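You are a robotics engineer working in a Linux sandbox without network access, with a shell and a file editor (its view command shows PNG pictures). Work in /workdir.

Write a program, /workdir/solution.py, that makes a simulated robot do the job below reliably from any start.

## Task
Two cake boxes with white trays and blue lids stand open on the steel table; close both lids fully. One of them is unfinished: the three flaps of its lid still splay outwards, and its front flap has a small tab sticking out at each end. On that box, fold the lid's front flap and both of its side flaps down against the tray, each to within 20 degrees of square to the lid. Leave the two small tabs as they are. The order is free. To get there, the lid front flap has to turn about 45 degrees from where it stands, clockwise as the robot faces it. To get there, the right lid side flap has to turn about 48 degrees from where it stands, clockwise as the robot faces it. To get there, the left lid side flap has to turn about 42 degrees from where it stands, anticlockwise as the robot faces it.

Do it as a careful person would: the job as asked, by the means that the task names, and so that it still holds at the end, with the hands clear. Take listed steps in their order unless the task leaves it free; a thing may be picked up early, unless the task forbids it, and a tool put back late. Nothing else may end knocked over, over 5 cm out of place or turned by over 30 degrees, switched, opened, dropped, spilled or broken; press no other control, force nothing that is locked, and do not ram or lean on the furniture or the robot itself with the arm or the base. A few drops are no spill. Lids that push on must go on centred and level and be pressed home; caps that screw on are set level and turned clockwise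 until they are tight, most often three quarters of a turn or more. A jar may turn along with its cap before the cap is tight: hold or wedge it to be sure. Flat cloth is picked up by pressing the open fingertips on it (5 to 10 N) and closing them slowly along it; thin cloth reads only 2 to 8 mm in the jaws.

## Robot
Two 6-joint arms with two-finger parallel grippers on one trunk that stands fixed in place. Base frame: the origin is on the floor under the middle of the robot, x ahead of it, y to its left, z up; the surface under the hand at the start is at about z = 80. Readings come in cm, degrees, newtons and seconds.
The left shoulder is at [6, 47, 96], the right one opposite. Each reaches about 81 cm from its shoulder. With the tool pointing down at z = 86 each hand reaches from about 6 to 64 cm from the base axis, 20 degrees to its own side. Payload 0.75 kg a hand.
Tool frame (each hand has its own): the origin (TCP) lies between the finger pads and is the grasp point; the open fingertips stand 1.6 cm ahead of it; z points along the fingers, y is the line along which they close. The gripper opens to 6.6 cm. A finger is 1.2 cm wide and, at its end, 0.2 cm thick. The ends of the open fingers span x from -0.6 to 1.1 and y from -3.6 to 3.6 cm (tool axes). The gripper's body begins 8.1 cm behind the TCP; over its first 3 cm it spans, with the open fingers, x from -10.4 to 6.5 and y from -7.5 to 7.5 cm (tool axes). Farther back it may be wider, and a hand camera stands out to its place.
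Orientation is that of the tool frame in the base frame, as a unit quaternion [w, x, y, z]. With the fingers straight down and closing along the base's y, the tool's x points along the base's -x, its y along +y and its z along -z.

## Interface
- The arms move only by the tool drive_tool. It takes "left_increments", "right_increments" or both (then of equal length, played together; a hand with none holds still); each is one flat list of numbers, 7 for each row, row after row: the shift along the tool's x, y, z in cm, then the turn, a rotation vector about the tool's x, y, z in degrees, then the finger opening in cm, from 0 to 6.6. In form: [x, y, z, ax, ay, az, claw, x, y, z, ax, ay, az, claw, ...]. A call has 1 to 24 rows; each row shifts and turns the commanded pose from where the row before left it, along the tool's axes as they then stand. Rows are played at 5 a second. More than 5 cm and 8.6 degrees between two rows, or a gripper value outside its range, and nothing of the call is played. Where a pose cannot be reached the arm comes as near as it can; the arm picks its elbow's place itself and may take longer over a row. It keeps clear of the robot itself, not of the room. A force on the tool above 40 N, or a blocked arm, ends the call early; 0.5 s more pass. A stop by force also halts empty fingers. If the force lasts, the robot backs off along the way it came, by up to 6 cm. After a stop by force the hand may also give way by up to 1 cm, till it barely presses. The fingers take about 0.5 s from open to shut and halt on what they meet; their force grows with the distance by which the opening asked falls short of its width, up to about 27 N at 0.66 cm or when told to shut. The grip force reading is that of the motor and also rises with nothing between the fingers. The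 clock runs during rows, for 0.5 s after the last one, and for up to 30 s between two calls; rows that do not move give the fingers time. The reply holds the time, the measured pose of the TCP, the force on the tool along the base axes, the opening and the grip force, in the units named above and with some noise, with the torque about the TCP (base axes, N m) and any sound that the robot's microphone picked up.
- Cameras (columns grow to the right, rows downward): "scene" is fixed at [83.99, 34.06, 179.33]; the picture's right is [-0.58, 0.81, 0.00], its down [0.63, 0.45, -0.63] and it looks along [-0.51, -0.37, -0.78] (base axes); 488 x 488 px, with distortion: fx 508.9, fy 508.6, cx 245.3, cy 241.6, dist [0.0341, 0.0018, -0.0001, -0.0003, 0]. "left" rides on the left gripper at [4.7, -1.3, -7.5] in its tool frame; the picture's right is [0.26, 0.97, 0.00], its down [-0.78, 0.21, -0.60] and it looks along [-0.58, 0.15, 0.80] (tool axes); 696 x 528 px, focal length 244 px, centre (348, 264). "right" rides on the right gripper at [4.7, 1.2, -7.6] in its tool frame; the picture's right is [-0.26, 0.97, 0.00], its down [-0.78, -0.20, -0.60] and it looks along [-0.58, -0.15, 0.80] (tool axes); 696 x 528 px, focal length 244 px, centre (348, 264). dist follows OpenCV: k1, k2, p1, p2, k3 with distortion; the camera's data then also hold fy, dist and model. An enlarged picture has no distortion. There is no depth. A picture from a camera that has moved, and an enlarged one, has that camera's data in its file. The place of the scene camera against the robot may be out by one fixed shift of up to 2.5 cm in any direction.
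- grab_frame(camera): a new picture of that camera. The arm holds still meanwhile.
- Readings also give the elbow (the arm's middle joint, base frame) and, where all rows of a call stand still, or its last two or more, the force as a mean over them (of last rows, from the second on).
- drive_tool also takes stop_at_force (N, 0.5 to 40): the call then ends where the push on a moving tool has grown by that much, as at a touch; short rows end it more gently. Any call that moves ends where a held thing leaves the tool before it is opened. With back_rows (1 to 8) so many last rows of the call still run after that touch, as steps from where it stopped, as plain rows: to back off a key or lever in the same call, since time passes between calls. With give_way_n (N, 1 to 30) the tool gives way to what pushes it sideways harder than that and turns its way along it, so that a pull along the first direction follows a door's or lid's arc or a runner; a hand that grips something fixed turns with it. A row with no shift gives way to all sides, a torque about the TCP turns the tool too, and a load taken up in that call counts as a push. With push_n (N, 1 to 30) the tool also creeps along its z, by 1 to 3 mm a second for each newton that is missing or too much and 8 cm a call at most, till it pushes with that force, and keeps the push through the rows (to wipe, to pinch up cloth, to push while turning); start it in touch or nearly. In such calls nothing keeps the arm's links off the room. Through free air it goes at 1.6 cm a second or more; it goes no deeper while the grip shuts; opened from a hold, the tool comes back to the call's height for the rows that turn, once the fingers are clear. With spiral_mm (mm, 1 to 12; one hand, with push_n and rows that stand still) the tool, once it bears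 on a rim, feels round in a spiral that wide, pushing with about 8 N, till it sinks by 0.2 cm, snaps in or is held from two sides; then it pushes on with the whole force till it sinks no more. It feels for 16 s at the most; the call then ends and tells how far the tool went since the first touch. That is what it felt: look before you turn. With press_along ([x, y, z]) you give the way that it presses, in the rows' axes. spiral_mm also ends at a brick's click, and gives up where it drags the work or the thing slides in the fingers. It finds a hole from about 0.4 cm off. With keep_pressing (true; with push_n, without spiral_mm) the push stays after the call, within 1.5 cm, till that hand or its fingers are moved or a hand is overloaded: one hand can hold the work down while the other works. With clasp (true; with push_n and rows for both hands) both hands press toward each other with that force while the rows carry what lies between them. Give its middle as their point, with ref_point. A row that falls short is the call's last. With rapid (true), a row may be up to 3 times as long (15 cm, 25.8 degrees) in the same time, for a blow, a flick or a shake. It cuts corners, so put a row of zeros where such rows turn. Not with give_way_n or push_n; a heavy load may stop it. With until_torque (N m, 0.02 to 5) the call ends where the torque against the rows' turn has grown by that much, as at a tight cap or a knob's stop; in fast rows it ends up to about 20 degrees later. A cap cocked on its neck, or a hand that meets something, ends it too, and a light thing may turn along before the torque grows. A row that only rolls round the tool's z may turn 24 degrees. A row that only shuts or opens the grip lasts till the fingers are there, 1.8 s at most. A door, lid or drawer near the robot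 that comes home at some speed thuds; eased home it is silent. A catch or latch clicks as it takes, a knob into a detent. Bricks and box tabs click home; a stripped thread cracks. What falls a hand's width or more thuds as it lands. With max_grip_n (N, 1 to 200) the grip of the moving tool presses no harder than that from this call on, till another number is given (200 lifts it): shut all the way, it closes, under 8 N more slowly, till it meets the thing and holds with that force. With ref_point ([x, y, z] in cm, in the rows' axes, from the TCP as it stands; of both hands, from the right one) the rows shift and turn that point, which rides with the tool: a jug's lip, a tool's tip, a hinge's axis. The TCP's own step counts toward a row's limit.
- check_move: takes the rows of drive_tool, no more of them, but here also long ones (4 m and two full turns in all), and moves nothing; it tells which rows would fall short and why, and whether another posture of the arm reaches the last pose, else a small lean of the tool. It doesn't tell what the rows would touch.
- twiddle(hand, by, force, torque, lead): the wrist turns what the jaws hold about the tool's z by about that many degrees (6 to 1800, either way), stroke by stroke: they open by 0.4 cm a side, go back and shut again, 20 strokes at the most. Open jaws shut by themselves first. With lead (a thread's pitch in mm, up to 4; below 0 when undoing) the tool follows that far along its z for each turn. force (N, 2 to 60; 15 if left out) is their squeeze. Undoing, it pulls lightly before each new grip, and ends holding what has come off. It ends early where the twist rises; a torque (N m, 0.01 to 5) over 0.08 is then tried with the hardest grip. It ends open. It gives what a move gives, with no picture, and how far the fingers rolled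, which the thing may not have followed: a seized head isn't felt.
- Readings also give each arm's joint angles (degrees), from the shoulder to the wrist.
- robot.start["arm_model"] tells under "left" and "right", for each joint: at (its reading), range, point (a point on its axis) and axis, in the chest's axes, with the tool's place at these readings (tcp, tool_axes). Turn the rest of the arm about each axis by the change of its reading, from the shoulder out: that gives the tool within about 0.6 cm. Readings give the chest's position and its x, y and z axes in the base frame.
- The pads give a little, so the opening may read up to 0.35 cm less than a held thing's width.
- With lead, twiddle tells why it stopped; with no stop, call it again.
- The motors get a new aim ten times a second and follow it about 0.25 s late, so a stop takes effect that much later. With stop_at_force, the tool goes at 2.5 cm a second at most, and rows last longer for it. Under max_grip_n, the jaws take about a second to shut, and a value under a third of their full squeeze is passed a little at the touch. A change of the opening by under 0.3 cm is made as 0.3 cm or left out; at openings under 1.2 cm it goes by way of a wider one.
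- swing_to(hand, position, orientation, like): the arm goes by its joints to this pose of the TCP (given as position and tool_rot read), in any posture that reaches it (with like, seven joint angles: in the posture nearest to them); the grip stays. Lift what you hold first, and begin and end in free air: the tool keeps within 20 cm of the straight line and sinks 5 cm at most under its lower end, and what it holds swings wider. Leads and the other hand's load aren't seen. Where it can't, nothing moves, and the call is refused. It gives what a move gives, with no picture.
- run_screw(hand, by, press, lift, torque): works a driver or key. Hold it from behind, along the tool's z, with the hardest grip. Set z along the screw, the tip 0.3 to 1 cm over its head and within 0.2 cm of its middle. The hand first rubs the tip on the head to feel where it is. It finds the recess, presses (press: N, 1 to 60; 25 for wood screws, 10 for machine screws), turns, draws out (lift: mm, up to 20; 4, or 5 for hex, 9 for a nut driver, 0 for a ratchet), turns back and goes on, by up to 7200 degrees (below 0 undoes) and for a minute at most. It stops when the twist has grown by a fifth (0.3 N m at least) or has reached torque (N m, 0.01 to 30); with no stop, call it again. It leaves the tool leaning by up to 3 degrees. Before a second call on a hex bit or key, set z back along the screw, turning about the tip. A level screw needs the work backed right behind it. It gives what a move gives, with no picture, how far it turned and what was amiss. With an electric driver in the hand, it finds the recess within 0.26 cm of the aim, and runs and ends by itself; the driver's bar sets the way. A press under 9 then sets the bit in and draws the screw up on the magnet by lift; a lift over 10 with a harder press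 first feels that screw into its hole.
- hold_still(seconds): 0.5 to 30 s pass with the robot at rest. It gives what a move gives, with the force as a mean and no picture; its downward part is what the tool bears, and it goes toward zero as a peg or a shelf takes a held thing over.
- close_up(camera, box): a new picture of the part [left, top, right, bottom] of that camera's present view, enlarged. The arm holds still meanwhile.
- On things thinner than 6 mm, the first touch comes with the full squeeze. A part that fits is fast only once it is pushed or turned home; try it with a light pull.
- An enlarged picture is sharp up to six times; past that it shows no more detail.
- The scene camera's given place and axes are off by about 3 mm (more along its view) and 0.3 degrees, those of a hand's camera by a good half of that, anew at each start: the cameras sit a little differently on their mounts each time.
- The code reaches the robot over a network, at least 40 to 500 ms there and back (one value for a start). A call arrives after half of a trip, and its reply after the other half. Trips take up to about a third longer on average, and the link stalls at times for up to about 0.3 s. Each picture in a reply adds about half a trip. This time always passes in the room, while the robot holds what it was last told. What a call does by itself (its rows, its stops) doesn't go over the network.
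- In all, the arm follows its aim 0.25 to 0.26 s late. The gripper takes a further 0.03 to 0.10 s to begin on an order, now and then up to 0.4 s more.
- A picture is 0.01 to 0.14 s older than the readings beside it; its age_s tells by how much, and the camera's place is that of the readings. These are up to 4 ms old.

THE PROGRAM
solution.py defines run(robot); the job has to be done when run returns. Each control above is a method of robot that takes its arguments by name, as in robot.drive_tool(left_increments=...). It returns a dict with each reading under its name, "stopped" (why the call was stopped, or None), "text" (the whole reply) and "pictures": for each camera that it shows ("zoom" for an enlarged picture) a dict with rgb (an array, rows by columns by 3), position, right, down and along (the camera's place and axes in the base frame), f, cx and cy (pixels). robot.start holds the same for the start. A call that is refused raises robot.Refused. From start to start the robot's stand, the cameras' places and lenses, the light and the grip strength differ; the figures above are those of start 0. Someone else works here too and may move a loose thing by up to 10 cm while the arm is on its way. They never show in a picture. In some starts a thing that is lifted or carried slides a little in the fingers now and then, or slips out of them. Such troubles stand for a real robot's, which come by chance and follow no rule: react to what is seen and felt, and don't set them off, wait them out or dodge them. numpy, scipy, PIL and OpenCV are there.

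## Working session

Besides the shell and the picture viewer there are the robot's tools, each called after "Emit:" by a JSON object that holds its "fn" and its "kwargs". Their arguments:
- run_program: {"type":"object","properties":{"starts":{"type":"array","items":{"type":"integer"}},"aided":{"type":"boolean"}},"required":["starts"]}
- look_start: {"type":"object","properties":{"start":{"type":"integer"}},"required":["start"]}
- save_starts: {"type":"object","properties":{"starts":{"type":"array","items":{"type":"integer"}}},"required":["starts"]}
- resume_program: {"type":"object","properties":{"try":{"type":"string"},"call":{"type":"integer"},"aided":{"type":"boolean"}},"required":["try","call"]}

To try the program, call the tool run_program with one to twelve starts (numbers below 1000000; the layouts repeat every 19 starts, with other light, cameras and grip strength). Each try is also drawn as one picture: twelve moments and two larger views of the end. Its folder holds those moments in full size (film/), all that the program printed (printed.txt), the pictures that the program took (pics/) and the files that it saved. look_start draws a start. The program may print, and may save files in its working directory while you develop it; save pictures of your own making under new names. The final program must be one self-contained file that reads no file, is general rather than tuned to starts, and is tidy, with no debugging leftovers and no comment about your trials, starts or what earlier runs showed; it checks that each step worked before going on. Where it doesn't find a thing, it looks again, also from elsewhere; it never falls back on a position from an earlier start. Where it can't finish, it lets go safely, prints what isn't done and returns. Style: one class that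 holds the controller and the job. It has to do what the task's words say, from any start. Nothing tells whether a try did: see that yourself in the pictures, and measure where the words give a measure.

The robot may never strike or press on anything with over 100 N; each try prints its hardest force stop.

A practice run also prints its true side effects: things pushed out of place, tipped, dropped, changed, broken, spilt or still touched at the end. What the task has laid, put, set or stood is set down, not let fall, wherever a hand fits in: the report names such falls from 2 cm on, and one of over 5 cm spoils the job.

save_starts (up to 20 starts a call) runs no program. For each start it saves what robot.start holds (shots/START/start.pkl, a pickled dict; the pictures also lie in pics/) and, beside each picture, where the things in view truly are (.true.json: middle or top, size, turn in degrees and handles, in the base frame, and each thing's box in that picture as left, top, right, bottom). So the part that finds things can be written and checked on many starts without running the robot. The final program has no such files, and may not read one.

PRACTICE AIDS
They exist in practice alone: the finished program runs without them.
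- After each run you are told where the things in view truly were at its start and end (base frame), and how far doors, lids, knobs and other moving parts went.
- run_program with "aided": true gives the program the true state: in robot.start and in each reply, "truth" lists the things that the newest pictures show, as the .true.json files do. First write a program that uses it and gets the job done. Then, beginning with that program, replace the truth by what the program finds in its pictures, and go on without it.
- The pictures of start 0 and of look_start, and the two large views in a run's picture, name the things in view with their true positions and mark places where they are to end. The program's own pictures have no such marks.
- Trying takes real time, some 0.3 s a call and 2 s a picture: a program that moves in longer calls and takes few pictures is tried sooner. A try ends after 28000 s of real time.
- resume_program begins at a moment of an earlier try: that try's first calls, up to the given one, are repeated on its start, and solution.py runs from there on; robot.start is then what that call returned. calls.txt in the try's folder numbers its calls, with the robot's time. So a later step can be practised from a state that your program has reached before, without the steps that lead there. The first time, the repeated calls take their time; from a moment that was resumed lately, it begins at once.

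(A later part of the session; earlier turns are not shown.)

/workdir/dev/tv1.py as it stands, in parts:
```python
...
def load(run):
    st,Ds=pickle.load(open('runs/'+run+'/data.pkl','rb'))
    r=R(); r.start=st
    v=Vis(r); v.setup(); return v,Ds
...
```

```bash
cd /workdir; python3 - <<'E'
import pickle,collections
S=pickle.load(open('dev/true0.pkl','rb'))
g=collections.defaultdict(list)
for n,s in S.items(): g[(round(s[7]),round(s[8]))].append(n)
for k,v in g.items(): print(k,sorted({n%19 for n in v}),len(v))
E
cut -c1-110 runs/017_start48213/calls.txt | awk '{print $1,$2,$3,$4,$5}' | grep -v grab | tr '\n' ';' | cut -c1-3500; echo; grep -c -i thud runs/017_*/calls.txt
```

```text
(57, -13) [0, 3, 6, 9] 13
(52, -8) [1, 4, 7, 10, 12, 14, 16] 21
(52, -3) [2, 5, 8, 11, 13, 15, 17, 18] 25
1 0.2 s close_up ;2 19.5 s drive_tool ;3 20.4 s drive_tool ;4 26.1 s drive_tool ;5 27.0 s drive_tool ;6 27.2 s close_up ;9 34.3 s drive_tool ;10 35.4 s drive_tool ;11 36.3 s drive_tool ;12 36.5 s close_up ;14 42.8 s drive_tool ;15 46.1 s drive_tool ;16 49.1 s drive_tool ;17 51.8 s drive_tool ;18 53.5 s drive_tool ;19 54.4 s drive_tool ;20 55.3 s drive_tool ;21 56.8 s drive_tool ;22 61.4 s drive_tool ;23 61.5 s close_up ;26 68.0 s drive_tool ;27 68.9 s drive_tool ;28 69.0 s close_up ;30 75.3 s drive_tool ;31 76.6 s drive_tool ;32 79.5 s drive_tool ;33 82.2 s drive_tool ;34 84.1 s drive_tool ;35 84.9 s drive_tool ;36 85.8 s drive_tool ;37 90.2 s drive_tool ;38 94.8 s drive_tool ;39 95.0 s close_up ;42 105.2 s drive_tool ;43 106.1 s drive_tool ;44 109.6 s drive_tool ;45 110.7 s drive_tool ;46 111.6 s drive_tool ;47 111.8 s close_up ;50 114.8 s drive_tool ;51 117.5 s drive_tool ;52 119.2 s drive_tool ;53 120.5 s drive_tool ;54 121.7 s drive_tool ;55 122.8 s drive_tool ;56 124.0 s drive_tool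 ;57 126.9 s drive_tool ;58 129.8 s drive_tool ;59 131.5 s drive_tool ;60 132.4 s drive_tool ;61 133.2 s drive_tool ;62 137.2 s drive_tool ;63 140.9 s drive_tool ;64 141.1 s close_up ;67 150.2 s drive_tool ;68 151.1 s drive_tool ;69 154.7 s drive_tool ;70 155.6 s drive_tool ;71 155.8 s close_up ;74 158.9 s drive_tool ;75 161.6 s drive_tool ;76 163.3 s drive_tool ;77 164.6 s drive_tool ;78 165.6 s drive_tool ;79 166.7 s drive_tool ;80 167.8 s drive_tool ;81 168.8 s drive_tool ;82 171.7 s drive_tool ;83 174.6 s drive_tool ;84 176.3 s drive_tool ;85 177.2 s drive_tool ;86 180.7 s drive_tool ;87 183.7 s drive_tool ;88 183.9 s close_up ;91 192.1 s drive_tool ;92 193.0 s drive_tool ;93 193.8 s drive_tool ;94 197.5 s drive_tool ;95 198.3 s drive_tool ;96 198.6 s close_up ;99 201.6 s drive_tool ;100 204.2 s drive_tool ;101 205.9 s drive_tool ;102 207.2 s drive_tool ;103 208.3 s drive_tool ;104 211.2 s drive_tool ;105 214.0 s drive_tool ;106 215.7 s drive_tool ;107 216.8 s drive_tool ;108 220.4 s drive_tool ;109 223.4 s drive_tool ;110 223.6 s close_up ;113 232.5 s drive_tool ;114 233.4 s drive_tool ;115 234.3 s drive_tool ;116 237.9 s drive_tool ;117 238.1 s close_up ;120 241.2 s drive_tool ;121 243.9 s drive_tool ;122 245.6 s drive_tool ;123 246.5 s drive_tool ;124 247.5 s drive_tool ;125 248.6 s drive_tool ;126 249.7 s drive_tool ;127 250.8 s drive_tool ;128 253.7 s drive_tool ;129 256.5 s drive_tool ;130 258.2 s drive_tool ;131 259.3 s drive_tool ;132 263.9 s drive_tool ;133 267.4 s drive_tool ;134 267.6 s close_up ;

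runs/017_start12044/calls.txt:0
runs/017_start137002/calls.txt:0
runs/017_start1427/calls.txt:0
runs/017_start2583/calls.txt:0
runs/017_start25871/calls.txt:0
runs/017_start311/calls.txt:0
runs/017_start402718/calls.txt:0
runs/017_start4096/calls.txt:0
runs/017_start48213/calls.txt:0
runs/017_start7319/calls.txt:0
runs/017_start777131/calls.txt:0
runs/017_start90555/calls.txt:0
```

View /workdir/runs/017_start48213/film.png

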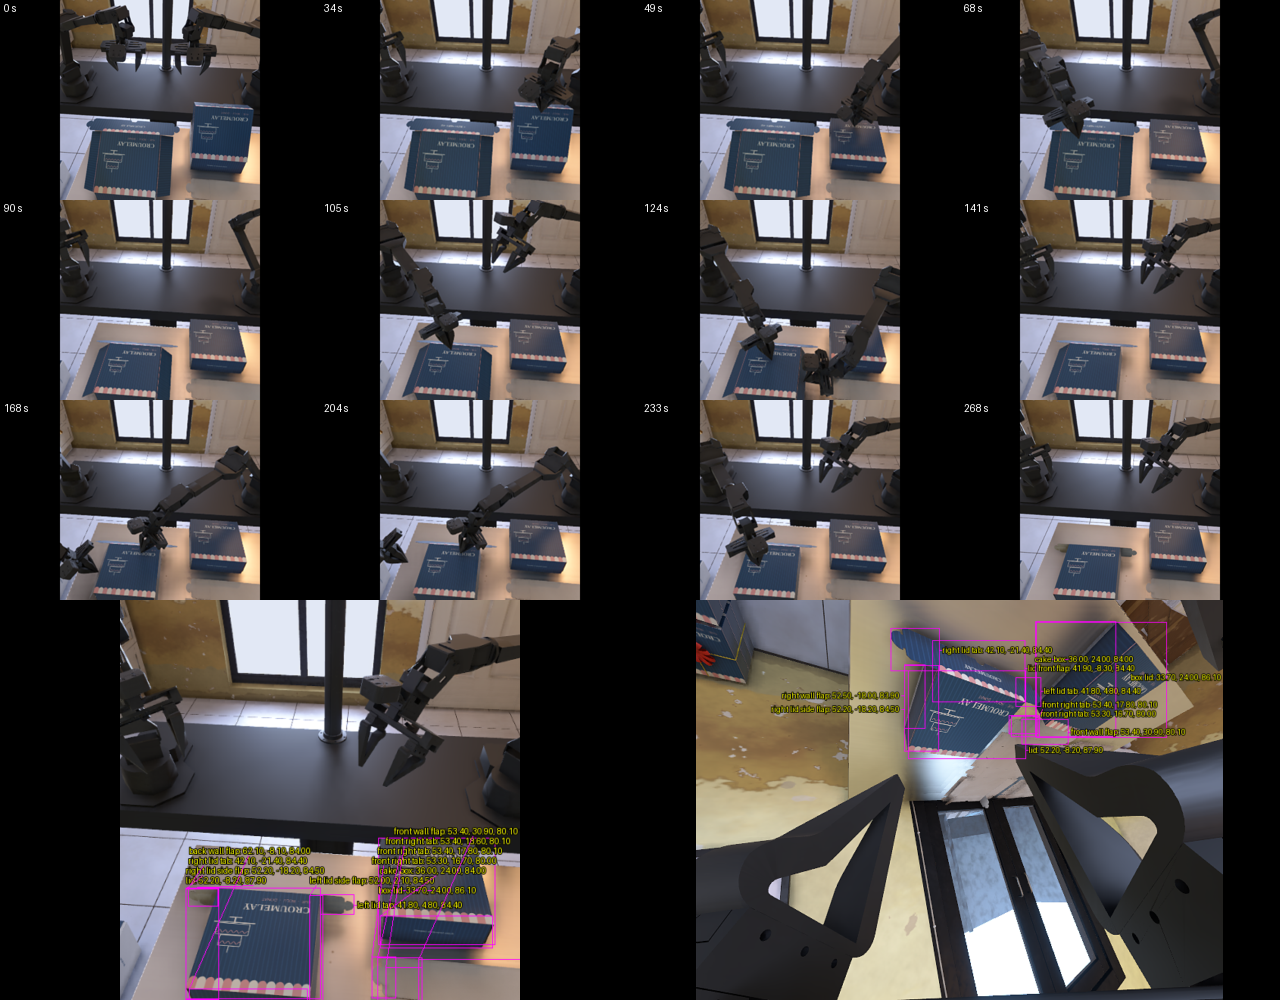

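```bash
cd /workdir; python3 - <<'E'
import cv2,numpy as np
P='runs/017_start48213/pics/'
rows=[]
for a,b in (('088_zoom','090_right'),('110_zoom','112_right')):
    z=cv2.imread(P+a+'.png'); r=cv2.imread(P+b+'.png')[:260,130:480]
    rows.append(np.hstack([cv2.resize(z,(int(z.shape[1]*420/z.shape[0]),420)),cv2.resize(r,(565,420))]))
w=min(r.shape[1] for r in rows); cv2.imwrite('dev/o/t.png',np.vstack([r[:,:w] for r in rows]))
print([19*k+r for k,r in zip((21,57,130,555,2020,9001,30303,47000),(0,3,6,9,0,3,6,9))])
E
cmp solution.py dev/main.py && echo same
```

```text
same[ WARN:0@0.006] global loadsave.cpp:275 findDecoder imread_('runs/017_start48213/pics/088_zoom.png'): can't open/read file: check file path/integrity
[ WARN:0@0.006] global loadsave.cpp:275 findDecoder imread_('runs/017_start48213/pics/090_right.png'): can't open/read file: check file path/integrity
Traceback (most recent call last):
  File "<stdin>", line 5, in <module>
TypeError: 'NoneType' object is not subscriptable
```

View /workdir/dev/o/t.png

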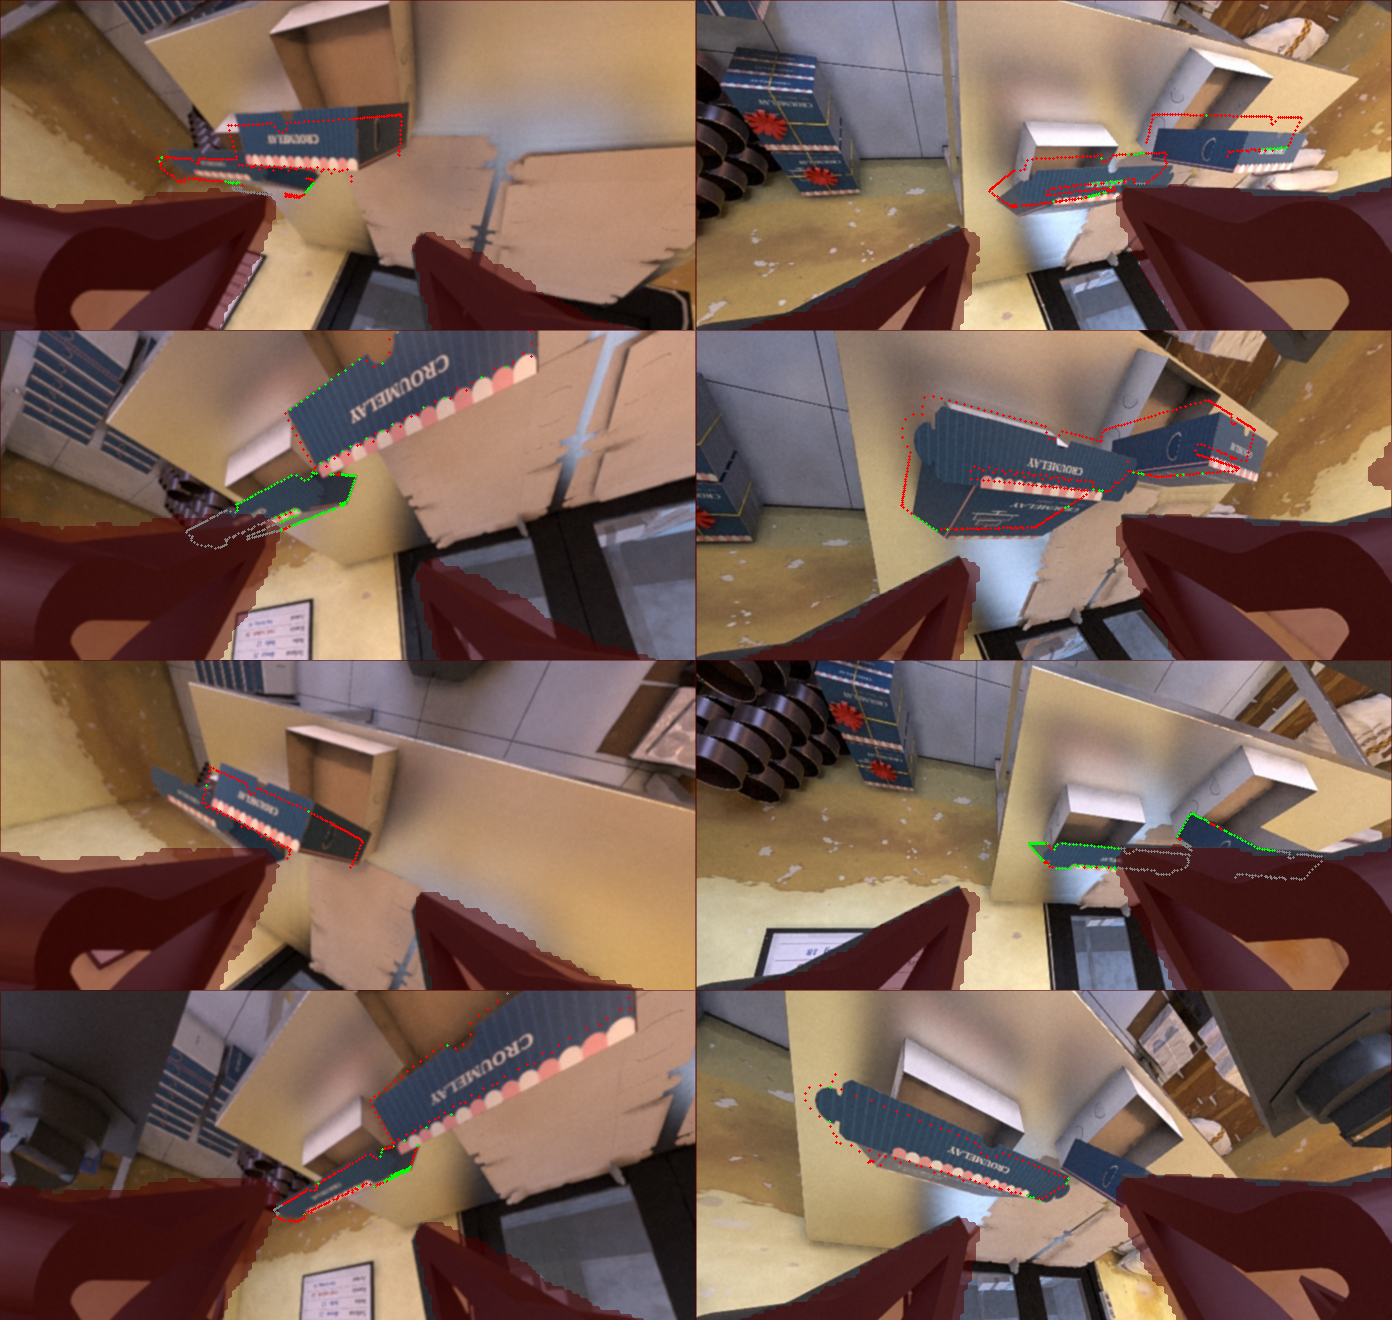

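Emit:
{"fn": "run_program", "kwargs": {"starts": [399,1086,2476,10554,38380,171022,575763,893009], "aided": false}}

```text
start 399: the program ran to its end; ended at 223 s after 119 calls; force stops 0; side effects: none; picture: runs/018_start399/film.png
truly, at the start (base frame, cm): box lid middle [43.0, 19.0, 97.5], turned to 59.6 degrees (shut 0.0, open 110.0); lid middle [58.6, -13.0, 93.8], turned to 53.1 degrees (shut 90.0, open 0.0); lid front flap middle [47.2, -13.0, 99.1], turned to 45.0 degrees (shut 90.0, open 0.0); right lid side flap middle [57.2, -25.7, 92.0], turned to 42.0 degrees (shut 90.0, open 0.0); left lid side flap middle [57.1, -0.6, 91.8], turned to 48.0 degrees (shut 90.0, open 0.0); right lid tab middle [47.1, -26.1, 99.1], turned to 0.0 degrees (shut 90.0, open 0.0); left lid tab middle [47.1, 0.1, 99.1], turned to 0.0 degrees (shut 90.0, open 0.0); front wall flap middle [47.2, -13.0, 83.9], turned to 90.0 degrees (shut 90.0, open 0.0); cake box middle [41.0, 19.0, 84.0], turned -90.0 degrees; front right tab middle [50.6, -22.7, 83.9], turned to 90.0 degrees (shut 90.0, open 0.0); right wall flap middle [57.0, -22.8, 83.9], turned to 90.0 degrees (shut 90.0, open 0.0); left wall flap middle [57.0, -3.2, 83.9], turned to 90.0 degrees (shut 90.0, open 0.0); half folded box middle [57.0, -13.0, 80.0], turned -90.0 degrees
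truly, at the end (base frame, cm): box lid middle [38.6, 19.0, 86.1], turned to -0.0 degrees (shut 0.0, open 110.0); lid middle [56.8, -13.1, 87.9], turned to 89.8 degrees (shut 90.0, open 0.0); lid front flap middle [46.5, -13.1, 84.4], turned to 84.1 degrees (shut 90.0, open 0.0); right lid side flap middle [56.8, -23.0, 84.5], turned to 92.0 degrees (shut 90.0, open 0.0); left lid side flap middle [56.7, -3.1, 84.5], turned to 92.0 degrees (shut 90.0, open 0.0); left lid tab middle [46.5, 0.0, 84.4], turned to 0.1 degrees (shut 90.0, open 0.0); right lid tab middle [46.5, -26.2, 84.4], turned to 0.1 degrees (shut 90.0, open 0.0); cake box middle [41.0, 19.0, 84.0], turned -90.0 degrees; left wall flap middle [57.0, -3.3, 83.9], turned to 90.0 degrees (shut 90.0, open 0.0); right wall flap middle [57.0, -22.9, 83.9], turned to 90.0 degrees (shut 90.0, open 0.0); front right tab middle [58.3, 11.7, 80.0], turned to 0.0 degrees (shut 90.0, open 0.0); front right tab middle [58.4, 12.8, 80.1], turned to 0.0 degrees (shut 90.0, open 0.0); front wall flap middle [58.4, 25.9, 80.1], turned to 0.0 degrees (shut 90.0, open 0.0); back wall flap middle [66.8, -13.0, 84.0], turned to 90.6 degrees (shut 90.0, open 0.0)
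truly, parts that move: box lid turns from 0 (shut) to 110 (open) degrees: 59.6 at the start, -0 to 59.6 on the way, -0 at the end; lid turns from 90 (shut) to 0 (open) degrees: 53.1 at the start, 53.1 to 89.8 on the way, 89.8 at the end; lid front flap turns from 90 (shut) to 0 (open) degrees: 45 at the start, 45 to 84.1 on the way, 84.1 at the end; right lid side flap turns from 90 (shut) to 0 (open) degrees: 42 at the start, 42 to 92 on the way, 92 at the end; left lid side flap turns from 90 (shut) to 0 (open) degrees: 48 at the start, 48 to 92 on the way, 92 at the end; right lid tab turns from 90 (shut) to 0 (open) degrees: 0 at the start, 0 to 0.1 on the way, 0.1 at the end; left lid tab turns from 90 (shut) to 0 (open) degrees: 0 at the start, 0 to 0.1 on the way, 0.1 at the end; front wall flap turns from 90 (shut) to 0 (open) degrees: 90 at the start, 0 to 90.1 on the way, 0 at the end
Both lids are shut and the flaps are folded.

start 1086: the program ran to its end; ended at 233 s after 111 calls; force stops 0; side effects: none; picture: runs/018_start1086/film.png
truly, at the start (base frame, cm): box lid middle [43.0, 19.0, 97.5], turned to 59.6 degrees (shut 0.0, open 110.0); lid middle [58.6, -13.0, 93.8], turned to 53.1 degrees (shut 90.0, open 0.0); lid front flap middle [47.2, -13.0, 99.1], turned to 45.0 degrees (shut 90.0, open 0.0); right lid side flap middle [57.2, -25.7, 92.0], turned to 42.0 degrees (shut 90.0, open 0.0); left lid side flap middle [57.1, -0.6, 91.8], turned to 48.0 degrees (shut 90.0, open 0.0); left lid tab middle [47.1, 0.1, 99.1], turned to 0.0 degrees (shut 90.0, open 0.0); right lid tab middle [47.1, -26.1, 99.1], turned to 0.0 degrees (shut 90.0, open 0.0); cake box middle [41.0, 19.0, 84.0], turned -90.0 degrees;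 front wall flap middle [47.2, -13.0, 83.9], turned to 90.0 degrees (shut 90.0, open 0.0); front left tab middle [50.6, -3.3, 83.9], turned to 90.0 degrees (shut 90.0, open 0.0); front right tab middle [50.6, -22.7, 83.9], turned to 90.0 degrees (shut 90.0, open 0.0); left wall flap middle [57.0, -3.2, 83.9], turned to 90.0 degrees (shut 90.0, open 0.0); right wall flap middle [57.0, -22.8, 83.9], turned to 90.0 degrees (shut 90.0, open 0.0)
truly, at the end (base frame, cm): box lid middle [38.7, 19.0, 86.1], turned to -0.0 degrees (shut 0.0, open 110.0); lid middle [56.7, -13.0, 87.9], turned to 89.8 degrees (shut 90.0, open 0.0); lid front flap middle [46.8, -13.1, 84.4], turned to 90.1 degrees (shut 90.0, open 0.0); right lid side flap middle [56.7, -23.0, 84.5], turned to 92.0 degrees (shut 90.0, open 0.0); left lid side flap middle [56.6, -3.0, 84.5], turned to 92.0 degrees (shut 90.0, open 0.0); right lid tab middle [46.8, -26.1, 84.4], turned to 0.1 degrees (shut 90.0, open 0.0); left lid tab middle [46.7, 0.0, 84.4], turned to 0.1 degrees (shut 90.0, open 0.0); cake box middle [41.0, 19.0, 84.0], turned -90.0 degrees; front wall flap middle [47.1, -13.1, 83.9], turned to 90.3 degrees (shut 90.0, open 0.0); right wall flap middle [57.0, -22.8, 83.9], turned to 90.0 degrees (shut 90.0, open 0.0); left wall flap middle [56.9, -3.2, 83.9], turned to 90.0 degrees (shut 90.0, open 0.0); front right tab middle [58.3, 11.7, 80.0], turned to 0.0 degrees (shut 90.0, open 0.0); front right tab middle [58.4, 12.8, 80.1], turned to 0.0 degrees (shut 90.0, open 0.0); front wall flap middle [58.4, 25.9, 80.1], turned to 0.0 degrees (shut 90.0, open 0.0)
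truly, parts that move: box lid turns from 0 (shut) to 110 (open) degrees: 59.6 at the start, -0 to 59.6 on the way, -0 at the end; lid turns from 90 (shut) to 0 (open) degrees: 53.1 at the start, 53.1 to 89.8 on the way, 89.8 at the end; lid front flap turns from 90 (shut) to 0 (open) degrees: 45 at the start, 45 to 90.1 on the way, 90.1 at the end; right lid side flap turns from 90 (shut) to 0 (open) degrees: 42 at the start, 42 to 92 on the way, 92 at the end; left lid side flap turns from 90 (shut) to 0 (open) degrees: 48 at the start, 48 to 92 on the way, 92 at the end; left lid tab turns from 90 (shut) to 0 (open) degrees: 0 at the start, 0 to 0.1 on the way, 0.1 at the end; right lid tab turns from 90 (shut) to 0 (open) degrees: 0 at the start, 0 to 0.1 on the way, 0.1 at the end; front wall flap turns from 90 (shut) to 0 (open) degrees: 90 at the start, 0 to 90.1 on the way, 0 at the end
Both lids are shut and the flaps are folded.

start 2476: the program ran to its end; ended at 221 s after 109 calls; force stops 0; side effects: none; picture: runs/018_start2476/film.png
truly, at the start (base frame, cm): box lid middle [43.0, 19.0, 97.5], turned to 59.6 degrees (shut 0.0, open 110.0); lid middle [58.6, -13.0, 93.8], turned to 53.1 degrees (shut 90.0, open 0.0); lid front flap middle [47.2, -13.0, 99.1], turned to 45.0 degrees (shut 90.0, open 0.0); right lid side flap middle [57.2, -25.7, 92.0], turned to 42.0 degrees (shut 90.0, open 0.0); left lid side flap middle [57.1, -0.6, 91.8], turned to 48.0 degrees (shut 90.0, open 0.0); right lid tab middle [47.1, -26.1, 99.1], turned to 0.0 degrees (shut 90.0, open 0.0); left lid tab middle [47.1, 0.1, 99.1], turned to 0.0 degrees (shut 90.0, open 0.0); front wall flap middle [47.2, -13.0, 83.9], turned to 90.0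 degrees (shut 90.0, open 0.0); cake box middle [41.0, 19.0, 84.0], turned -90.0 degrees; front right tab middle [50.6, -22.7, 83.9], turned to 90.0 degrees (shut 90.0, open 0.0); right wall flap middle [57.0, -22.8, 83.9], turned to 90.0 degrees (shut 90.0, open 0.0); left wall flap middle [57.0, -3.2, 83.9], turned to 90.0 degrees (shut 90.0, open 0.0); half folded box middle [57.0, -13.0, 80.0], turned -90.0 degrees
truly, at the end (base frame, cm): box lid middle [38.7, 19.0, 86.1], turned to -0.0 degrees (shut 0.0, open 110.0); lid middle [56.5, -13.2, 87.9], turned to 89.8 degrees (shut 90.0, open 0.0); lid front flap middle [46.5, -13.1, 84.4], turned to 90.1 degrees (shut 90.0, open 0.0); right lid side flap middle [56.4, -23.2, 84.5], turned to 92.0 degrees (shut 90.0, open 0.0); left lid side flap middle [56.5, -3.2, 84.5], turned to 92.0 degrees (shut 90.0, open 0.0); left lid tab middle [46.6, 0.0, 84.4], turned to 0.1 degrees (shut 90.0, open 0.0); right lid tab middle [46.4, -26.2, 84.4], turned to 0.1 degrees (shut 90.0, open 0.0); cake box middle [41.0, 19.0, 84.0], turned -90.0 degrees; left wall flap middle [56.8, -3.4, 83.9], turned to 90.0 degrees (shut 90.0, open 0.0); front wall flap middle [46.9, -13.1, 83.9], turned to 90.4 degrees (shut 90.0, open 0.0); right wall flap middle [56.6, -23.0, 83.9], turned to 90.0 degrees (shut 90.0, open 0.0); front right tab middle [58.3, 11.7, 80.0], turned to 0.0 degrees (shut 90.0, open 0.0); front right tab middle [58.4, 12.8, 80.1], turned to 0.0 degrees (shut 90.0, open 0.0); front wall flap middle [58.4, 25.9, 80.1], turned to 0.0 degrees (shut 90.0, open 0.0); back wall flap middle [66.4, -13.3, 84.0], turned to 90.5 degrees (shut 90.0, open 0.0)
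truly, parts that move: box lid turns from 0 (shut) to 110 (open) degrees: 59.6 at the start, -0 to 59.6 on the way, -0 at the end; lid turns from 90 (shut) to 0 (open) degrees: 53.1 at the start, 53.1 to 89.8 on the way, 89.8 at the end; lid front flap turns from 90 (shut) to 0 (open) degrees: 45 at the start, 45 to 90.1 on the way, 90.1 at the end; right lid side flap turns from 90 (shut) to 0 (open) degrees: 42 at the start, 42 to 92 on the way, 92 at the end; left lid side flap turns from 90 (shut) to 0 (open) degrees: 48 at the start, 48 to 92 on the way, 92 at the end; right lid tab turns from 90 (shut) to 0 (open) degrees: 0 at the start, 0 to 0.1 on the way, 0.1 at the end; left lid tab turns from 90 (shut) to 0 (open) degrees: 0 at the start, 0 to 0.1 on the way, 0.1 at the end; front wall flap turns from 90 (shut) to 0 (open) degrees: 90 at the start, 0 to 90.1 on the way, 0 at the end
Both lids are shut and the flaps are folded.

start 10554: the program ran to its end; ended at 216 s after 110 calls; force stops 0; side effects: none; picture: runs/018_start10554/film.png
truly, at the start (base frame, cm): box lid middle [43.0, 19.0, 97.5], turned to 59.6 degrees (shut 0.0, open 110.0); lid middle [58.6, -13.0, 93.8], turned to 53.1 degrees (shut 90.0, open 0.0); lid front flap middle [47.2, -13.0, 99.1], turned to 45.0 degrees (shut 90.0, open 0.0); right lid side flap middle [57.2, -25.7, 92.0], turned to 42.0 degrees (shut 90.0, open 0.0); left lid side flap middle [57.1, -0.6, 91.8], turned to 48.0 degrees (shut 90.0, open 0.0); left lid tab middle [47.1, 0.1, 99.1], turned to 0.0 degrees (shut 90.0, open 0.0); right lid tab middle [47.1, -26.1, 99.1], turned to 0.0 degrees (shut 90.0, open 0.0); front wall flap middle [47.2, -13.0, 83.9], turned to 90.0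 degrees (shut 90.0, open 0.0); front left tab middle [50.6, -3.3, 83.9], turned to 90.0 degrees (shut 90.0, open 0.0); front right tab middle [50.6, -22.7, 83.9], turned to 90.0 degrees (shut 90.0, open 0.0); left wall flap middle [57.0, -3.2, 83.9], turned to 90.0 degrees (shut 90.0, open 0.0); right wall flap middle [57.0, -22.8, 83.9], turned to 90.0 degrees (shut 90.0, open 0.0); cake box middle [41.0, 19.0, 84.0], turned -90.0 degrees
truly, at the end (base frame, cm): box lid middle [38.7, 19.0, 86.1], turned to -0.0 degrees (shut 0.0, open 110.0); lid middle [56.4, -13.2, 87.9], turned to 89.7 degrees (shut 90.0, open 0.0); lid front flap middle [46.2, -13.1, 84.4], turned to 85.8 degrees (shut 90.0, open 0.0); right lid side flap middle [56.3, -23.2, 84.5], turned to 91.8 degrees (shut 90.0, open 0.0); left lid side flap middle [56.5, -3.2, 84.5], turned to 92.0 degrees (shut 90.0, open 0.0); right lid tab middle [46.1, -26.2, 84.4], turned to 0.1 degrees (shut 90.0, open 0.0); left lid tab middle [46.3, -0.1, 84.4], turned to 0.1 degrees (shut 90.0, open 0.0); cake box middle [41.0, 19.0, 84.0], turned -90.0 degrees; right wall flap middle [56.6, -23.0, 83.9], turned to 90.0 degrees (shut 90.0, open 0.0); left wall flap middle [56.7, -3.4, 83.9], turned to 90.0 degrees (shut 90.0, open 0.0); front right tab middle [58.3, 11.7, 80.0], turned to 0.0 degrees (shut 90.0, open 0.0); front right tab middle [58.4, 12.8, 80.1], turned to 0.0 degrees (shut 90.0, open 0.0); front wall flap middle [58.4, 25.9, 80.1], turned to 0.0 degrees (shut 90.0, open 0.0); back wall flap middle [66.4, -13.3, 84.0], turned to 90.6 degrees (shut 90.0, open 0.0)
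truly, parts that move: box lid turns from 0 (shut) to 110 (open) degrees: 59.6 at the start, -0 to 59.6 on the way, -0 at the end; lid turns from 90 (shut) to 0 (open) degrees: 53.1 at the start, 53.1 to 89.8 on the way, 89.7 at the end; lid front flap turns from 90 (shut) to 0 (open) degrees: 45 at the start, 45 to 85.8 on the way, 85.8 at the end; right lid side flap turns from 90 (shut) to 0 (open) degrees: 42 at the start, 42 to 91.8 on the way, 91.8 at the end; left lid side flap turns from 90 (shut) to 0 (open) degrees: 48 at the start, 48 to 92 on the way, 92 at the end; left lid tab turns from 90 (shut) to 0 (open) degrees: 0 at the start, 0 to 0.1 on the way, 0.1 at the end; right lid tab turns from 90 (shut) to 0 (open) degrees: 0 at the start, 0 to 0.1 on the way, 0.1 at the end; front wall flap turns from 90 (shut) to 0 (open) degrees: 90 at the start, 0 to 90.1 on the way, 0 at the end
Both lids are shut and the flaps are folded.

start 38380: the program ran to its end; ended at 241 s after 112 calls; force stops 0; side effects: none; picture: runs/018_start38380/film.png
truly, at the start (base frame, cm): box lid middle [43.0, 19.0, 97.5], turned to 59.6 degrees (shut 0.0, open 110.0); lid middle [58.6, -13.0, 93.8], turned to 53.1 degrees (shut 90.0, open 0.0); lid front flap middle [47.2, -13.0, 99.1], turned to 45.0 degrees (shut 90.0, open 0.0); right lid side flap middle [57.2, -25.7, 92.0], turned to 42.0 degrees (shut 90.0, open 0.0); left lid side flap middle [57.1, -0.6, 91.8], turned to 48.0 degrees (shut 90.0, open 0.0); right lid tab middle [47.1, -26.1, 99.1], turned to 0.0 degrees (shut 90.0, open 0.0); left lid tab middle [47.1, 0.1, 99.1], turned to 0.0 degrees (shut 90.0, open 0.0); front wall flap middle [47.2, -13.0, 83.9], turned to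 90.0 degrees (shut 90.0, open 0.0); cake box middle [41.0, 19.0, 84.0], turned -90.0 degrees; front right tab middle [50.6, -22.7, 83.9], turned to 90.0 degrees (shut 90.0, open 0.0); front left tab middle [50.6, -3.3, 83.9], turned to 90.0 degrees (shut 90.0, open 0.0); right wall flap middle [57.0, -22.8, 83.9], turned to 90.0 degrees (shut 90.0, open 0.0); left wall flap middle [57.0, -3.2, 83.9], turned to 90.0 degrees (shut 90.0, open 0.0); half folded box middle [57.0, -13.0, 80.0], turned -90.0 degrees
truly, at the end (base frame, cm): box lid middle [38.7, 19.0, 86.1], turned to -0.0 degrees (shut 0.0, open 110.0); lid middle [56.8, -13.0, 87.9], turned to 89.8 degrees (shut 90.0, open 0.0); lid front flap middle [46.8, -12.9, 84.4], turned to 90.1 degrees (shut 90.0, open 0.0); right lid side flap middle [56.7, -23.0, 84.5], turned to 92.0 degrees (shut 90.0, open 0.0); left lid side flap middle [56.8, -3.0, 84.5], turned to 92.0 degrees (shut 90.0, open 0.0); left lid tab middle [46.9, 0.1, 84.4], turned to 0.1 degrees (shut 90.0, open 0.0); right lid tab middle [46.7, -26.0, 84.4], turned to 0.1 degrees (shut 90.0, open 0.0); cake box middle [41.0, 19.0, 84.0], turned -90.0 degrees; left wall flap middle [57.1, -3.2, 83.9], turned to 90.0 degrees (shut 90.0, open 0.0); front wall flap middle [47.2, -12.9, 83.9], turned to 90.4 degrees (shut 90.0, open 0.0); right wall flap middle [56.9, -22.8, 83.9], turned to 90.0 degrees (shut 90.0, open 0.0); front right tab middle [58.3, 11.7, 80.0], turned to 0.0 degrees (shut 90.0, open 0.0); front right tab middle [58.4, 12.8, 80.1], turned to 0.0 degrees (shut 90.0, open 0.0); front wall flap middle [58.4, 25.9, 80.1], turned to 0.0 degrees (shut 90.0, open 0.0); back wall flap middle [66.7, -13.1, 84.0], turned to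 90.5 degrees (shut 90.0, open 0.0)
truly, parts that move: box lid turns from 0 (shut) to 110 (open) degrees: 59.6 at the start, 0 to 59.6 on the way, -0 at the end; lid turns from 90 (shut) to 0 (open) degrees: 53.1 at the start, 53.1 to 89.8 on the way, 89.8 at the end; lid front flap turns from 90 (shut) to 0 (open) degrees: 45 at the start, 45 to 90.1 on the way, 90.1 at the end; right lid side flap turns from 90 (shut) to 0 (open) degrees: 42 at the start, 42 to 92 on the way, 92 at the end; left lid side flap turns from 90 (shut) to 0 (open) degrees: 48 at the start, 48 to 92 on the way, 92 at the end; right lid tab turns from 90 (shut) to 0 (open) degrees: 0 at the start, 0 to 0.1 on the way, 0.1 at the end; left lid tab turns from 90 (shut) to 0 (open) degrees: 0 at the start, 0 to 0.1 on the way, 0.1 at the end; front wall flap turns from 90 (shut) to 0 (open) degrees: 90 at the start, 0 to 90 on the way, 0 at the end
Both lids are shut and the flaps are folded.

start 171022: the program ran to its end; ended at 231 s after 112 calls; force stops 0; side effects: none; picture: runs/018_start171022/film.png
truly, at the start (base frame, cm): box lid middle [43.0, 19.0, 97.5], turned to 59.6 degrees (shut 0.0, open 110.0); lid middle [58.6, -13.0, 93.8], turned to 53.1 degrees (shut 90.0, open 0.0); lid front flap middle [47.2, -13.0, 99.1], turned to 45.0 degrees (shut 90.0, open 0.0); right lid side flap middle [57.2, -25.7, 92.0], turned to 42.0 degrees (shut 90.0, open 0.0); left lid side flap middle [57.1, -0.6, 91.8], turned to 48.0 degrees (shut 90.0, open 0.0); left lid tab middle [47.1, 0.1, 99.1], turned to 0.0 degrees (shut 90.0, open 0.0); right lid tab middle [47.1, -26.1, 99.1], turned to 0.0 degrees (shut 90.0, open 0.0); cake box middle [41.0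, 19.0, 84.0], turned -90.0 degrees; front wall flap middle [47.2, -13.0, 83.9], turned to 90.0 degrees (shut 90.0, open 0.0); front left tab middle [50.6, -3.3, 83.9], turned to 90.0 degrees (shut 90.0, open 0.0); front right tab middle [50.6, -22.7, 83.9], turned to 90.0 degrees (shut 90.0, open 0.0); left wall flap middle [57.0, -3.2, 83.9], turned to 90.0 degrees (shut 90.0, open 0.0); right wall flap middle [57.0, -22.8, 83.9], turned to 90.0 degrees (shut 90.0, open 0.0)
truly, at the end (base frame, cm): box lid middle [38.7, 19.0, 86.1], turned to -0.0 degrees (shut 0.0, open 110.0); lid middle [56.7, -13.1, 87.9], turned to 89.9 degrees (shut 90.0, open 0.0); lid front flap middle [46.8, -13.1, 84.4], turned to 89.7 degrees (shut 90.0, open 0.0); right lid side flap middle [56.7, -23.1, 84.5], turned to 91.7 degrees (shut 90.0, open 0.0); left lid side flap middle [56.7, -3.1, 84.5], turned to 90.9 degrees (shut 90.0, open 0.0); right lid tab middle [46.7, -26.2, 84.4], turned to 0.1 degrees (shut 90.0, open 0.0); left lid tab middle [46.8, 0.0, 84.4], turned to 0.1 degrees (shut 90.0, open 0.0); cake box middle [41.0, 19.0, 84.0], turned -90.0 degrees; front wall flap middle [47.2, -13.1, 83.9], turned to 90.4 degrees (shut 90.0, open 0.0); right wall flap middle [56.9, -22.9, 83.9], turned to 90.0 degrees (shut 90.0, open 0.0); left wall flap middle [57.0, -3.3, 83.9], turned to 90.0 degrees (shut 90.0, open 0.0); front right tab middle [58.3, 11.7, 80.0], turned to 0.0 degrees (shut 90.0, open 0.0); front right tab middle [58.4, 12.8, 80.1], turned to 0.0 degrees (shut 90.0, open 0.0); front right tab middle [58.4, 13.6, 80.1], turned to 0.0 degrees (shut 90.0, open 0.0); front wall flap middle [58.4, 25.9, 80.1], turned to 0.0 degrees (shut 90.0, open 0.0);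 back wall flap middle [66.7, -13.2, 84.0], turned to 90.5 degrees (shut 90.0, open 0.0)
truly, parts that move: box lid turns from 0 (shut) to 110 (open) degrees: 59.6 at the start, -0 to 59.6 on the way, -0 at the end; lid turns from 90 (shut) to 0 (open) degrees: 53.1 at the start, 53.1 to 89.9 on the way, 89.9 at the end; lid front flap turns from 90 (shut) to 0 (open) degrees: 45 at the start, 45 to 89.7 on the way, 89.7 at the end; right lid side flap turns from 90 (shut) to 0 (open) degrees: 42 at the start, 42 to 91.7 on the way, 91.7 at the end; left lid side flap turns from 90 (shut) to 0 (open) degrees: 48 at the start, 48 to 90.9 on the way, 90.9 at the end; left lid tab turns from 90 (shut) to 0 (open) degrees: 0 at the start, 0 to 0.1 on the way, 0.1 at the end; right lid tab turns from 90 (shut) to 0 (open) degrees: 0 at the start, 0 to 0.1 on the way, 0.1 at the end; front wall flap turns from 90 (shut) to 0 (open) degrees: 90 at the start, 0 to 90.1 on the way, 0 at the end
Both lids are shut and the flaps are folded.

start 575763: the program ran to its end; ended at 258 s after 110 calls; force stops 0; side effects: none; picture: runs/018_start575763/film.png
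truly, at the start (base frame, cm): box lid middle [43.0, 19.0, 97.5], turned to 59.6 degrees (shut 0.0, open 110.0); lid middle [58.6, -13.0, 93.8], turned to 53.1 degrees (shut 90.0, open 0.0); lid front flap middle [47.2, -13.0, 99.1], turned to 45.0 degrees (shut 90.0, open 0.0); right lid side flap middle [57.2, -25.7, 92.0], turned to 42.0 degrees (shut 90.0, open 0.0); left lid side flap middle [57.1, -0.6, 91.8], turned to 48.0 degrees (shut 90.0, open 0.0); left lid tab middle [47.1, 0.1, 99.1], turned to 0.0 degrees (shut 90.0, open 0.0); right lid tab middle [47.1, -26.1, 99.1], turned to 0.0 degrees (shut 90.0, open 0.0); front wall flap middle [47.2, -13.0, 83.9], turned to 90.0 degrees (shut 90.0, open 0.0); front left tab middle [50.6, -3.3, 83.9], turned to 90.0 degrees (shut 90.0, open 0.0); front right tab middle [50.6, -22.7, 83.9], turned to 90.0 degrees (shut 90.0, open 0.0); left wall flap middle [57.0, -3.2, 83.9], turned to 90.0 degrees (shut 90.0, open 0.0); right wall flap middle [57.0, -22.8, 83.9], turned to 90.0 degrees (shut 90.0, open 0.0); cake box middle [41.0, 19.0, 84.0], turned -90.0 degrees
truly, at the end (base frame, cm): box lid middle [38.7, 19.0, 86.1], turned to -0.0 degrees (shut 0.0, open 110.0); lid middle [56.6, -13.2, 87.9], turned to 89.8 degrees (shut 90.0, open 0.0); lid front flap middle [46.5, -13.1, 84.4], turned to 86.6 degrees (shut 90.0, open 0.0); right lid side flap middle [56.5, -23.1, 84.5], turned to 92.0 degrees (shut 90.0, open 0.0); left lid side flap middle [56.7, -3.2, 84.5], turned to 92.0 degrees (shut 90.0, open 0.0); left lid tab middle [46.6, 0.0, 84.4], turned to 0.1 degrees (shut 90.0, open 0.0); right lid tab middle [46.4, -26.2, 84.4], turned to 0.1 degrees (shut 90.0, open 0.0); cake box middle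 [41.0, 19.0, 84.0], turned -90.0 degrees; left wall flap middle [56.9, -3.4, 83.9], turned to 90.0 degrees (shut 90.0, open 0.0); right wall flap middle [56.8, -23.0, 83.9], turned to 90.0 degrees (shut 90.0, open 0.0); front right tab middle [58.3, 11.7, 80.0], turned to 0.0 degrees (shut 90.0, open 0.0); front right tab middle [58.4, 12.8, 80.1], turned to 0.0 degrees (shut 90.0, open 0.0); front wall flap middle [58.4, 25.9, 80.1], turned to 0.0 degrees (shut 90.0, open 0.0); back wall flap middle [66.6, -13.2, 84.0], turned to 90.6 degrees (shut 90.0, open 0.0)
truly, parts that move: box lid turns from 0 (shut) to 110 (open) degrees: 59.6 at the start, -0 to 59.6 on the way, -0 at the end; lid turns from 90 (shut) to 0 (open) degrees: 53.1 at the start, 53.1 to 89.8 on the way, 89.8 at the end; lid front flap turns from 90 (shut) to 0 (open) degrees: 45 at the start, 45 to 86.6 on the way, 86.6 at the end; right lid side flap turns from 90 (shut) to 0 (open) degrees: 42 at the start, 42 to 92 on the way, 92 at the end; left lid side flap turns from 90 (shut) to 0 (open) degrees: 48 at the start, 48 to 92 on the way, 92 at the end; left lid tab turns from 90 (shut) to 0 (open) degrees: 0 at the start, 0 to 0.1 on the way, 0.1 at the end; right lid tab turns from 90 (shut) to 0 (open) degrees: 0 at the start, 0 to 0.1 on the way, 0.1 at the end; front wall flap turns from 90 (shut) to 0 (open) degrees: 90 at the start, 0 to 90.1 on the way, 0 at the end
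Both lids are shut and the flaps are folded.

start 893009: the program ran to its end; ended at 223 s after 110 calls; force stops 0; side effects: none; picture: runs/018_start893009/film.png
truly, at the start (base frame, cm): box lid middle [43.0, 19.0, 97.5], turned to 59.6 degrees (shut 0.0, open 110.0); lid middle [58.6, -13.0, 93.8], turned to 53.1 degrees (shut 90.0, open 0.0); lid front flap middle [47.2, -13.0, 99.1], turned to 45.0 degrees (shut 90.0, open 0.0); right lid side flap middle [57.2, -25.7, 92.0], turned to 42.0 degrees (shut 90.0, open 0.0); left lid side flap middle [57.1, -0.6, 91.8], turned to 48.0 degrees (shut 90.0, open 0.0); right lid tab middle [47.1, -26.1, 99.1], turned to 0.0 degrees (shut 90.0, open 0.0); left lid tab middle [47.1, 0.1, 99.1], turned to 0.0 degrees (shut 90.0, open 0.0); front wall flap middle [47.2, -13.0, 83.9], turned to 90.0 degrees (shut 90.0, open 0.0); front right tab middle [50.6, -22.7, 83.9], turned to 90.0 degrees (shut 90.0, open 0.0); cake box middle [41.0, 19.0, 84.0], turned -90.0 degrees; front left tab middle [50.6, -3.3, 83.9], turned to 90.0 degrees (shut 90.0, open 0.0); right wall flap middle [57.0, -22.8, 83.9], turned to 90.0 degrees (shut 90.0, open 0.0); left wall flap middle [57.0, -3.2, 83.9], turned to 90.0 degrees (shut 90.0, open 0.0); half folded box middle [57.0, -13.0, 80.0], turned -90.0 degrees
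truly, at the end (base frame, cm): box lid middle [38.7, 19.0, 86.1], turned to -0.0 degrees (shut 0.0, open 110.0); lid middle [56.7, -13.2, 87.9], turned to 89.8 degrees (shut 90.0, open 0.0); lid front flap middle [46.4, -13.2, 84.4], turned to 83.8 degrees (shut 90.0, open 0.0); right lid side flap middle [56.6, -23.2, 84.5], turned to 92.0 degrees (shut 90.0, open 0.0); left lid side flap middle [56.6, -3.2, 84.5], turned to 92.0 degrees (shut 90.0, open 0.0); right lid tab middle [46.4, -26.3, 84.4], turned to 0.1 degrees (shut 90.0, open 0.0); left lid tab middle [46.3, -0.1, 84.4], turned to 0.1 degrees (shut 90.0, open 0.0); cake box middle [41.0, 19.0, 84.0], turned -90.0 degrees; right wall flap middle [56.9, -23.0, 83.9], turned to 90.0 degrees (shut 90.0, open 0.0); left wall flap middle [56.9, -3.4, 83.9], turned to 90.0 degrees (shut 90.0, open 0.0); front right tab middle [58.3, 11.7, 80.0], turned to 0.0 degrees (shut 90.0, open 0.0); front right tab middle [58.4, 12.8, 80.1], turned to 0.0 degrees (shut 90.0, open 0.0); front right tab middle [58.4, 13.6, 80.1], turned to 0.0 degrees (shut 90.0, open 0.0); back left tab middle [63.2, -3.5, 83.9], turned to 90.0 degrees (shut 90.0, open 0.0); front wall flap middle [58.4, 25.9, 80.1], turned to 0.0 degrees (shut 90.0, open 0.0); back wall flap middle [66.6, -13.2, 84.0], turned to 90.5 degrees (shut 90.0, open 0.0)
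truly, parts that move: box lid turns from 0 (shut) to 110 (open) degrees: 59.6 at the start, -0 to 59.6 on the way, -0 at the end; lid turns from 90 (shut) to 0 (open) degrees: 53.1 at the start, 53.1 to 89.8 on the way, 89.8 at the end; lid front flap turns from 90 (shut) to 0 (open) degrees: 45 at the start, 45 to 83.8 on the way, 83.8 at the end; right lid side flap turns from 90 (shut) to 0 (open) degrees: 42 at the start, 42 to 92 on the way, 92 at the end; left lid side flap turns from 90 (shut) to 0 (open) degrees: 48 at the start, 48 to 92 on the way, 92 at the end; right lid tab turns from 90 (shut) to 0 (open) degrees: 0 at the start, 0 to 0.1 on the way, 0.1 at the end; left lid tab turns from 90 (shut) to 0 (open) degrees: 0 at the start, 0 to 0.1 on the way, 0.1 at the end; front wall flap turns from 90 (shut) to 0 (open) degrees: 90 at the start, 0 to 90.1 on the way, 0 at the end
Both lids are shut and the flaps are folded.
```

```bash
cd /workdir; ls runs/017_start48213/pics | grep png | tr '\n' ' '; python3 - <<'E'
import cv2,numpy as np
P='runs/017_start48213/pics/'
import glob
f=lambda n,c:[p for p in sorted(glob.glob(P+f'*_{c}.png')) if abs(int(p.split('/')[-1][:3])-n)<=2][0]
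rows=[]
for n in (88,110):
    a,b=f(n,'zoom'),f(n+1,'right'); print(a,b)
    z=cv2.imread(a); r=cv2.imread(b)[:260,130:480]
    rows.append(np.hstack([cv2.resize(r,(565,420)),cv2.resize(z,(int(z.shape[1]*420/z.shape[0]),420))]))
w=min(r.shape[1] for r in rows); cv2.imwrite('dev/o/retry.png',np.vstack([r[:,:w] for r in rows]))
E
cmp solution.py runs/018_start399/solution.py && echo same
```

```text
000_left.png 000_right.png 000_scene.png 001_zoom.png 008_zoom.png 009_left.png 010_right.png 015_zoom.png 016_left.png 030_zoom.png 031_left.png 032_right.png 036_zoom.png 037_right.png 050_zoom.png 051_left.png 052_right.png 061_zoom.png 062_right.png 063_left.png 082_zoom.png 083_left.png 084_right.png 090_zoom.png 091_left.png 092_right.png 110_zoom.png 111_left.png 112_right.png 119_zoom.png 120_left.png 121_right.png 135_zoom.png 136_left.png 137_right.png 143_zoom.png 144_right.png 145_left.png 162_zoom.png 163_left.png 164_right.png sameTraceback (most recent call last):
  File "<stdin>", line 7, in <module>
  File "<stdin>", line 4, in <lambda>
IndexError: list index out of range
```

View /workdir/dev/o/retry.png

```text
The path /workdir/dev/o/retry.png does not exist. Please provide a valid path.
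```

```bash
cd /workdir; python3 - <<'E'
import cv2,numpy as np
P='runs/017_start48213/pics/'
rows=[]
for a,b in (('110_zoom','112_right'),('135_zoom','137_right')):
    z=cv2.imread(P+a+'.png'); r=cv2.imread(P+b+'.png')[:260,130:480]
    rows.append(np.hstack([cv2.resize(r,(565,420)),cv2.resize(z,(int(z.shape[1]*420/z.shape[0]),420))]))
w=min(r.shape[1] for r in rows); cv2.imwrite('dev/o/retry.png',np.vstack([r[:,:w] for r in rows]))
E
```

```text
(no output)
```

View /workdir/dev/o/retry.png

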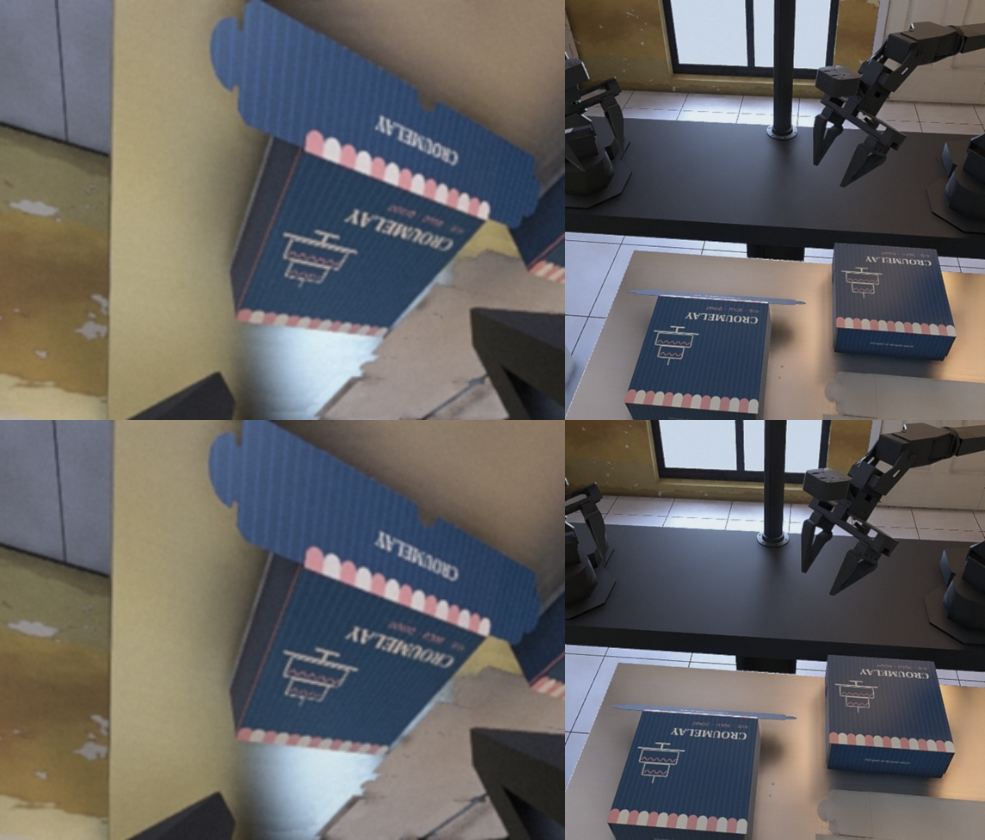

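```bash
cd /workdir; cp solution.py dev/final.py; cat dev/main.py dev/wrap.py > solution.py
```

```text
(no output)
```

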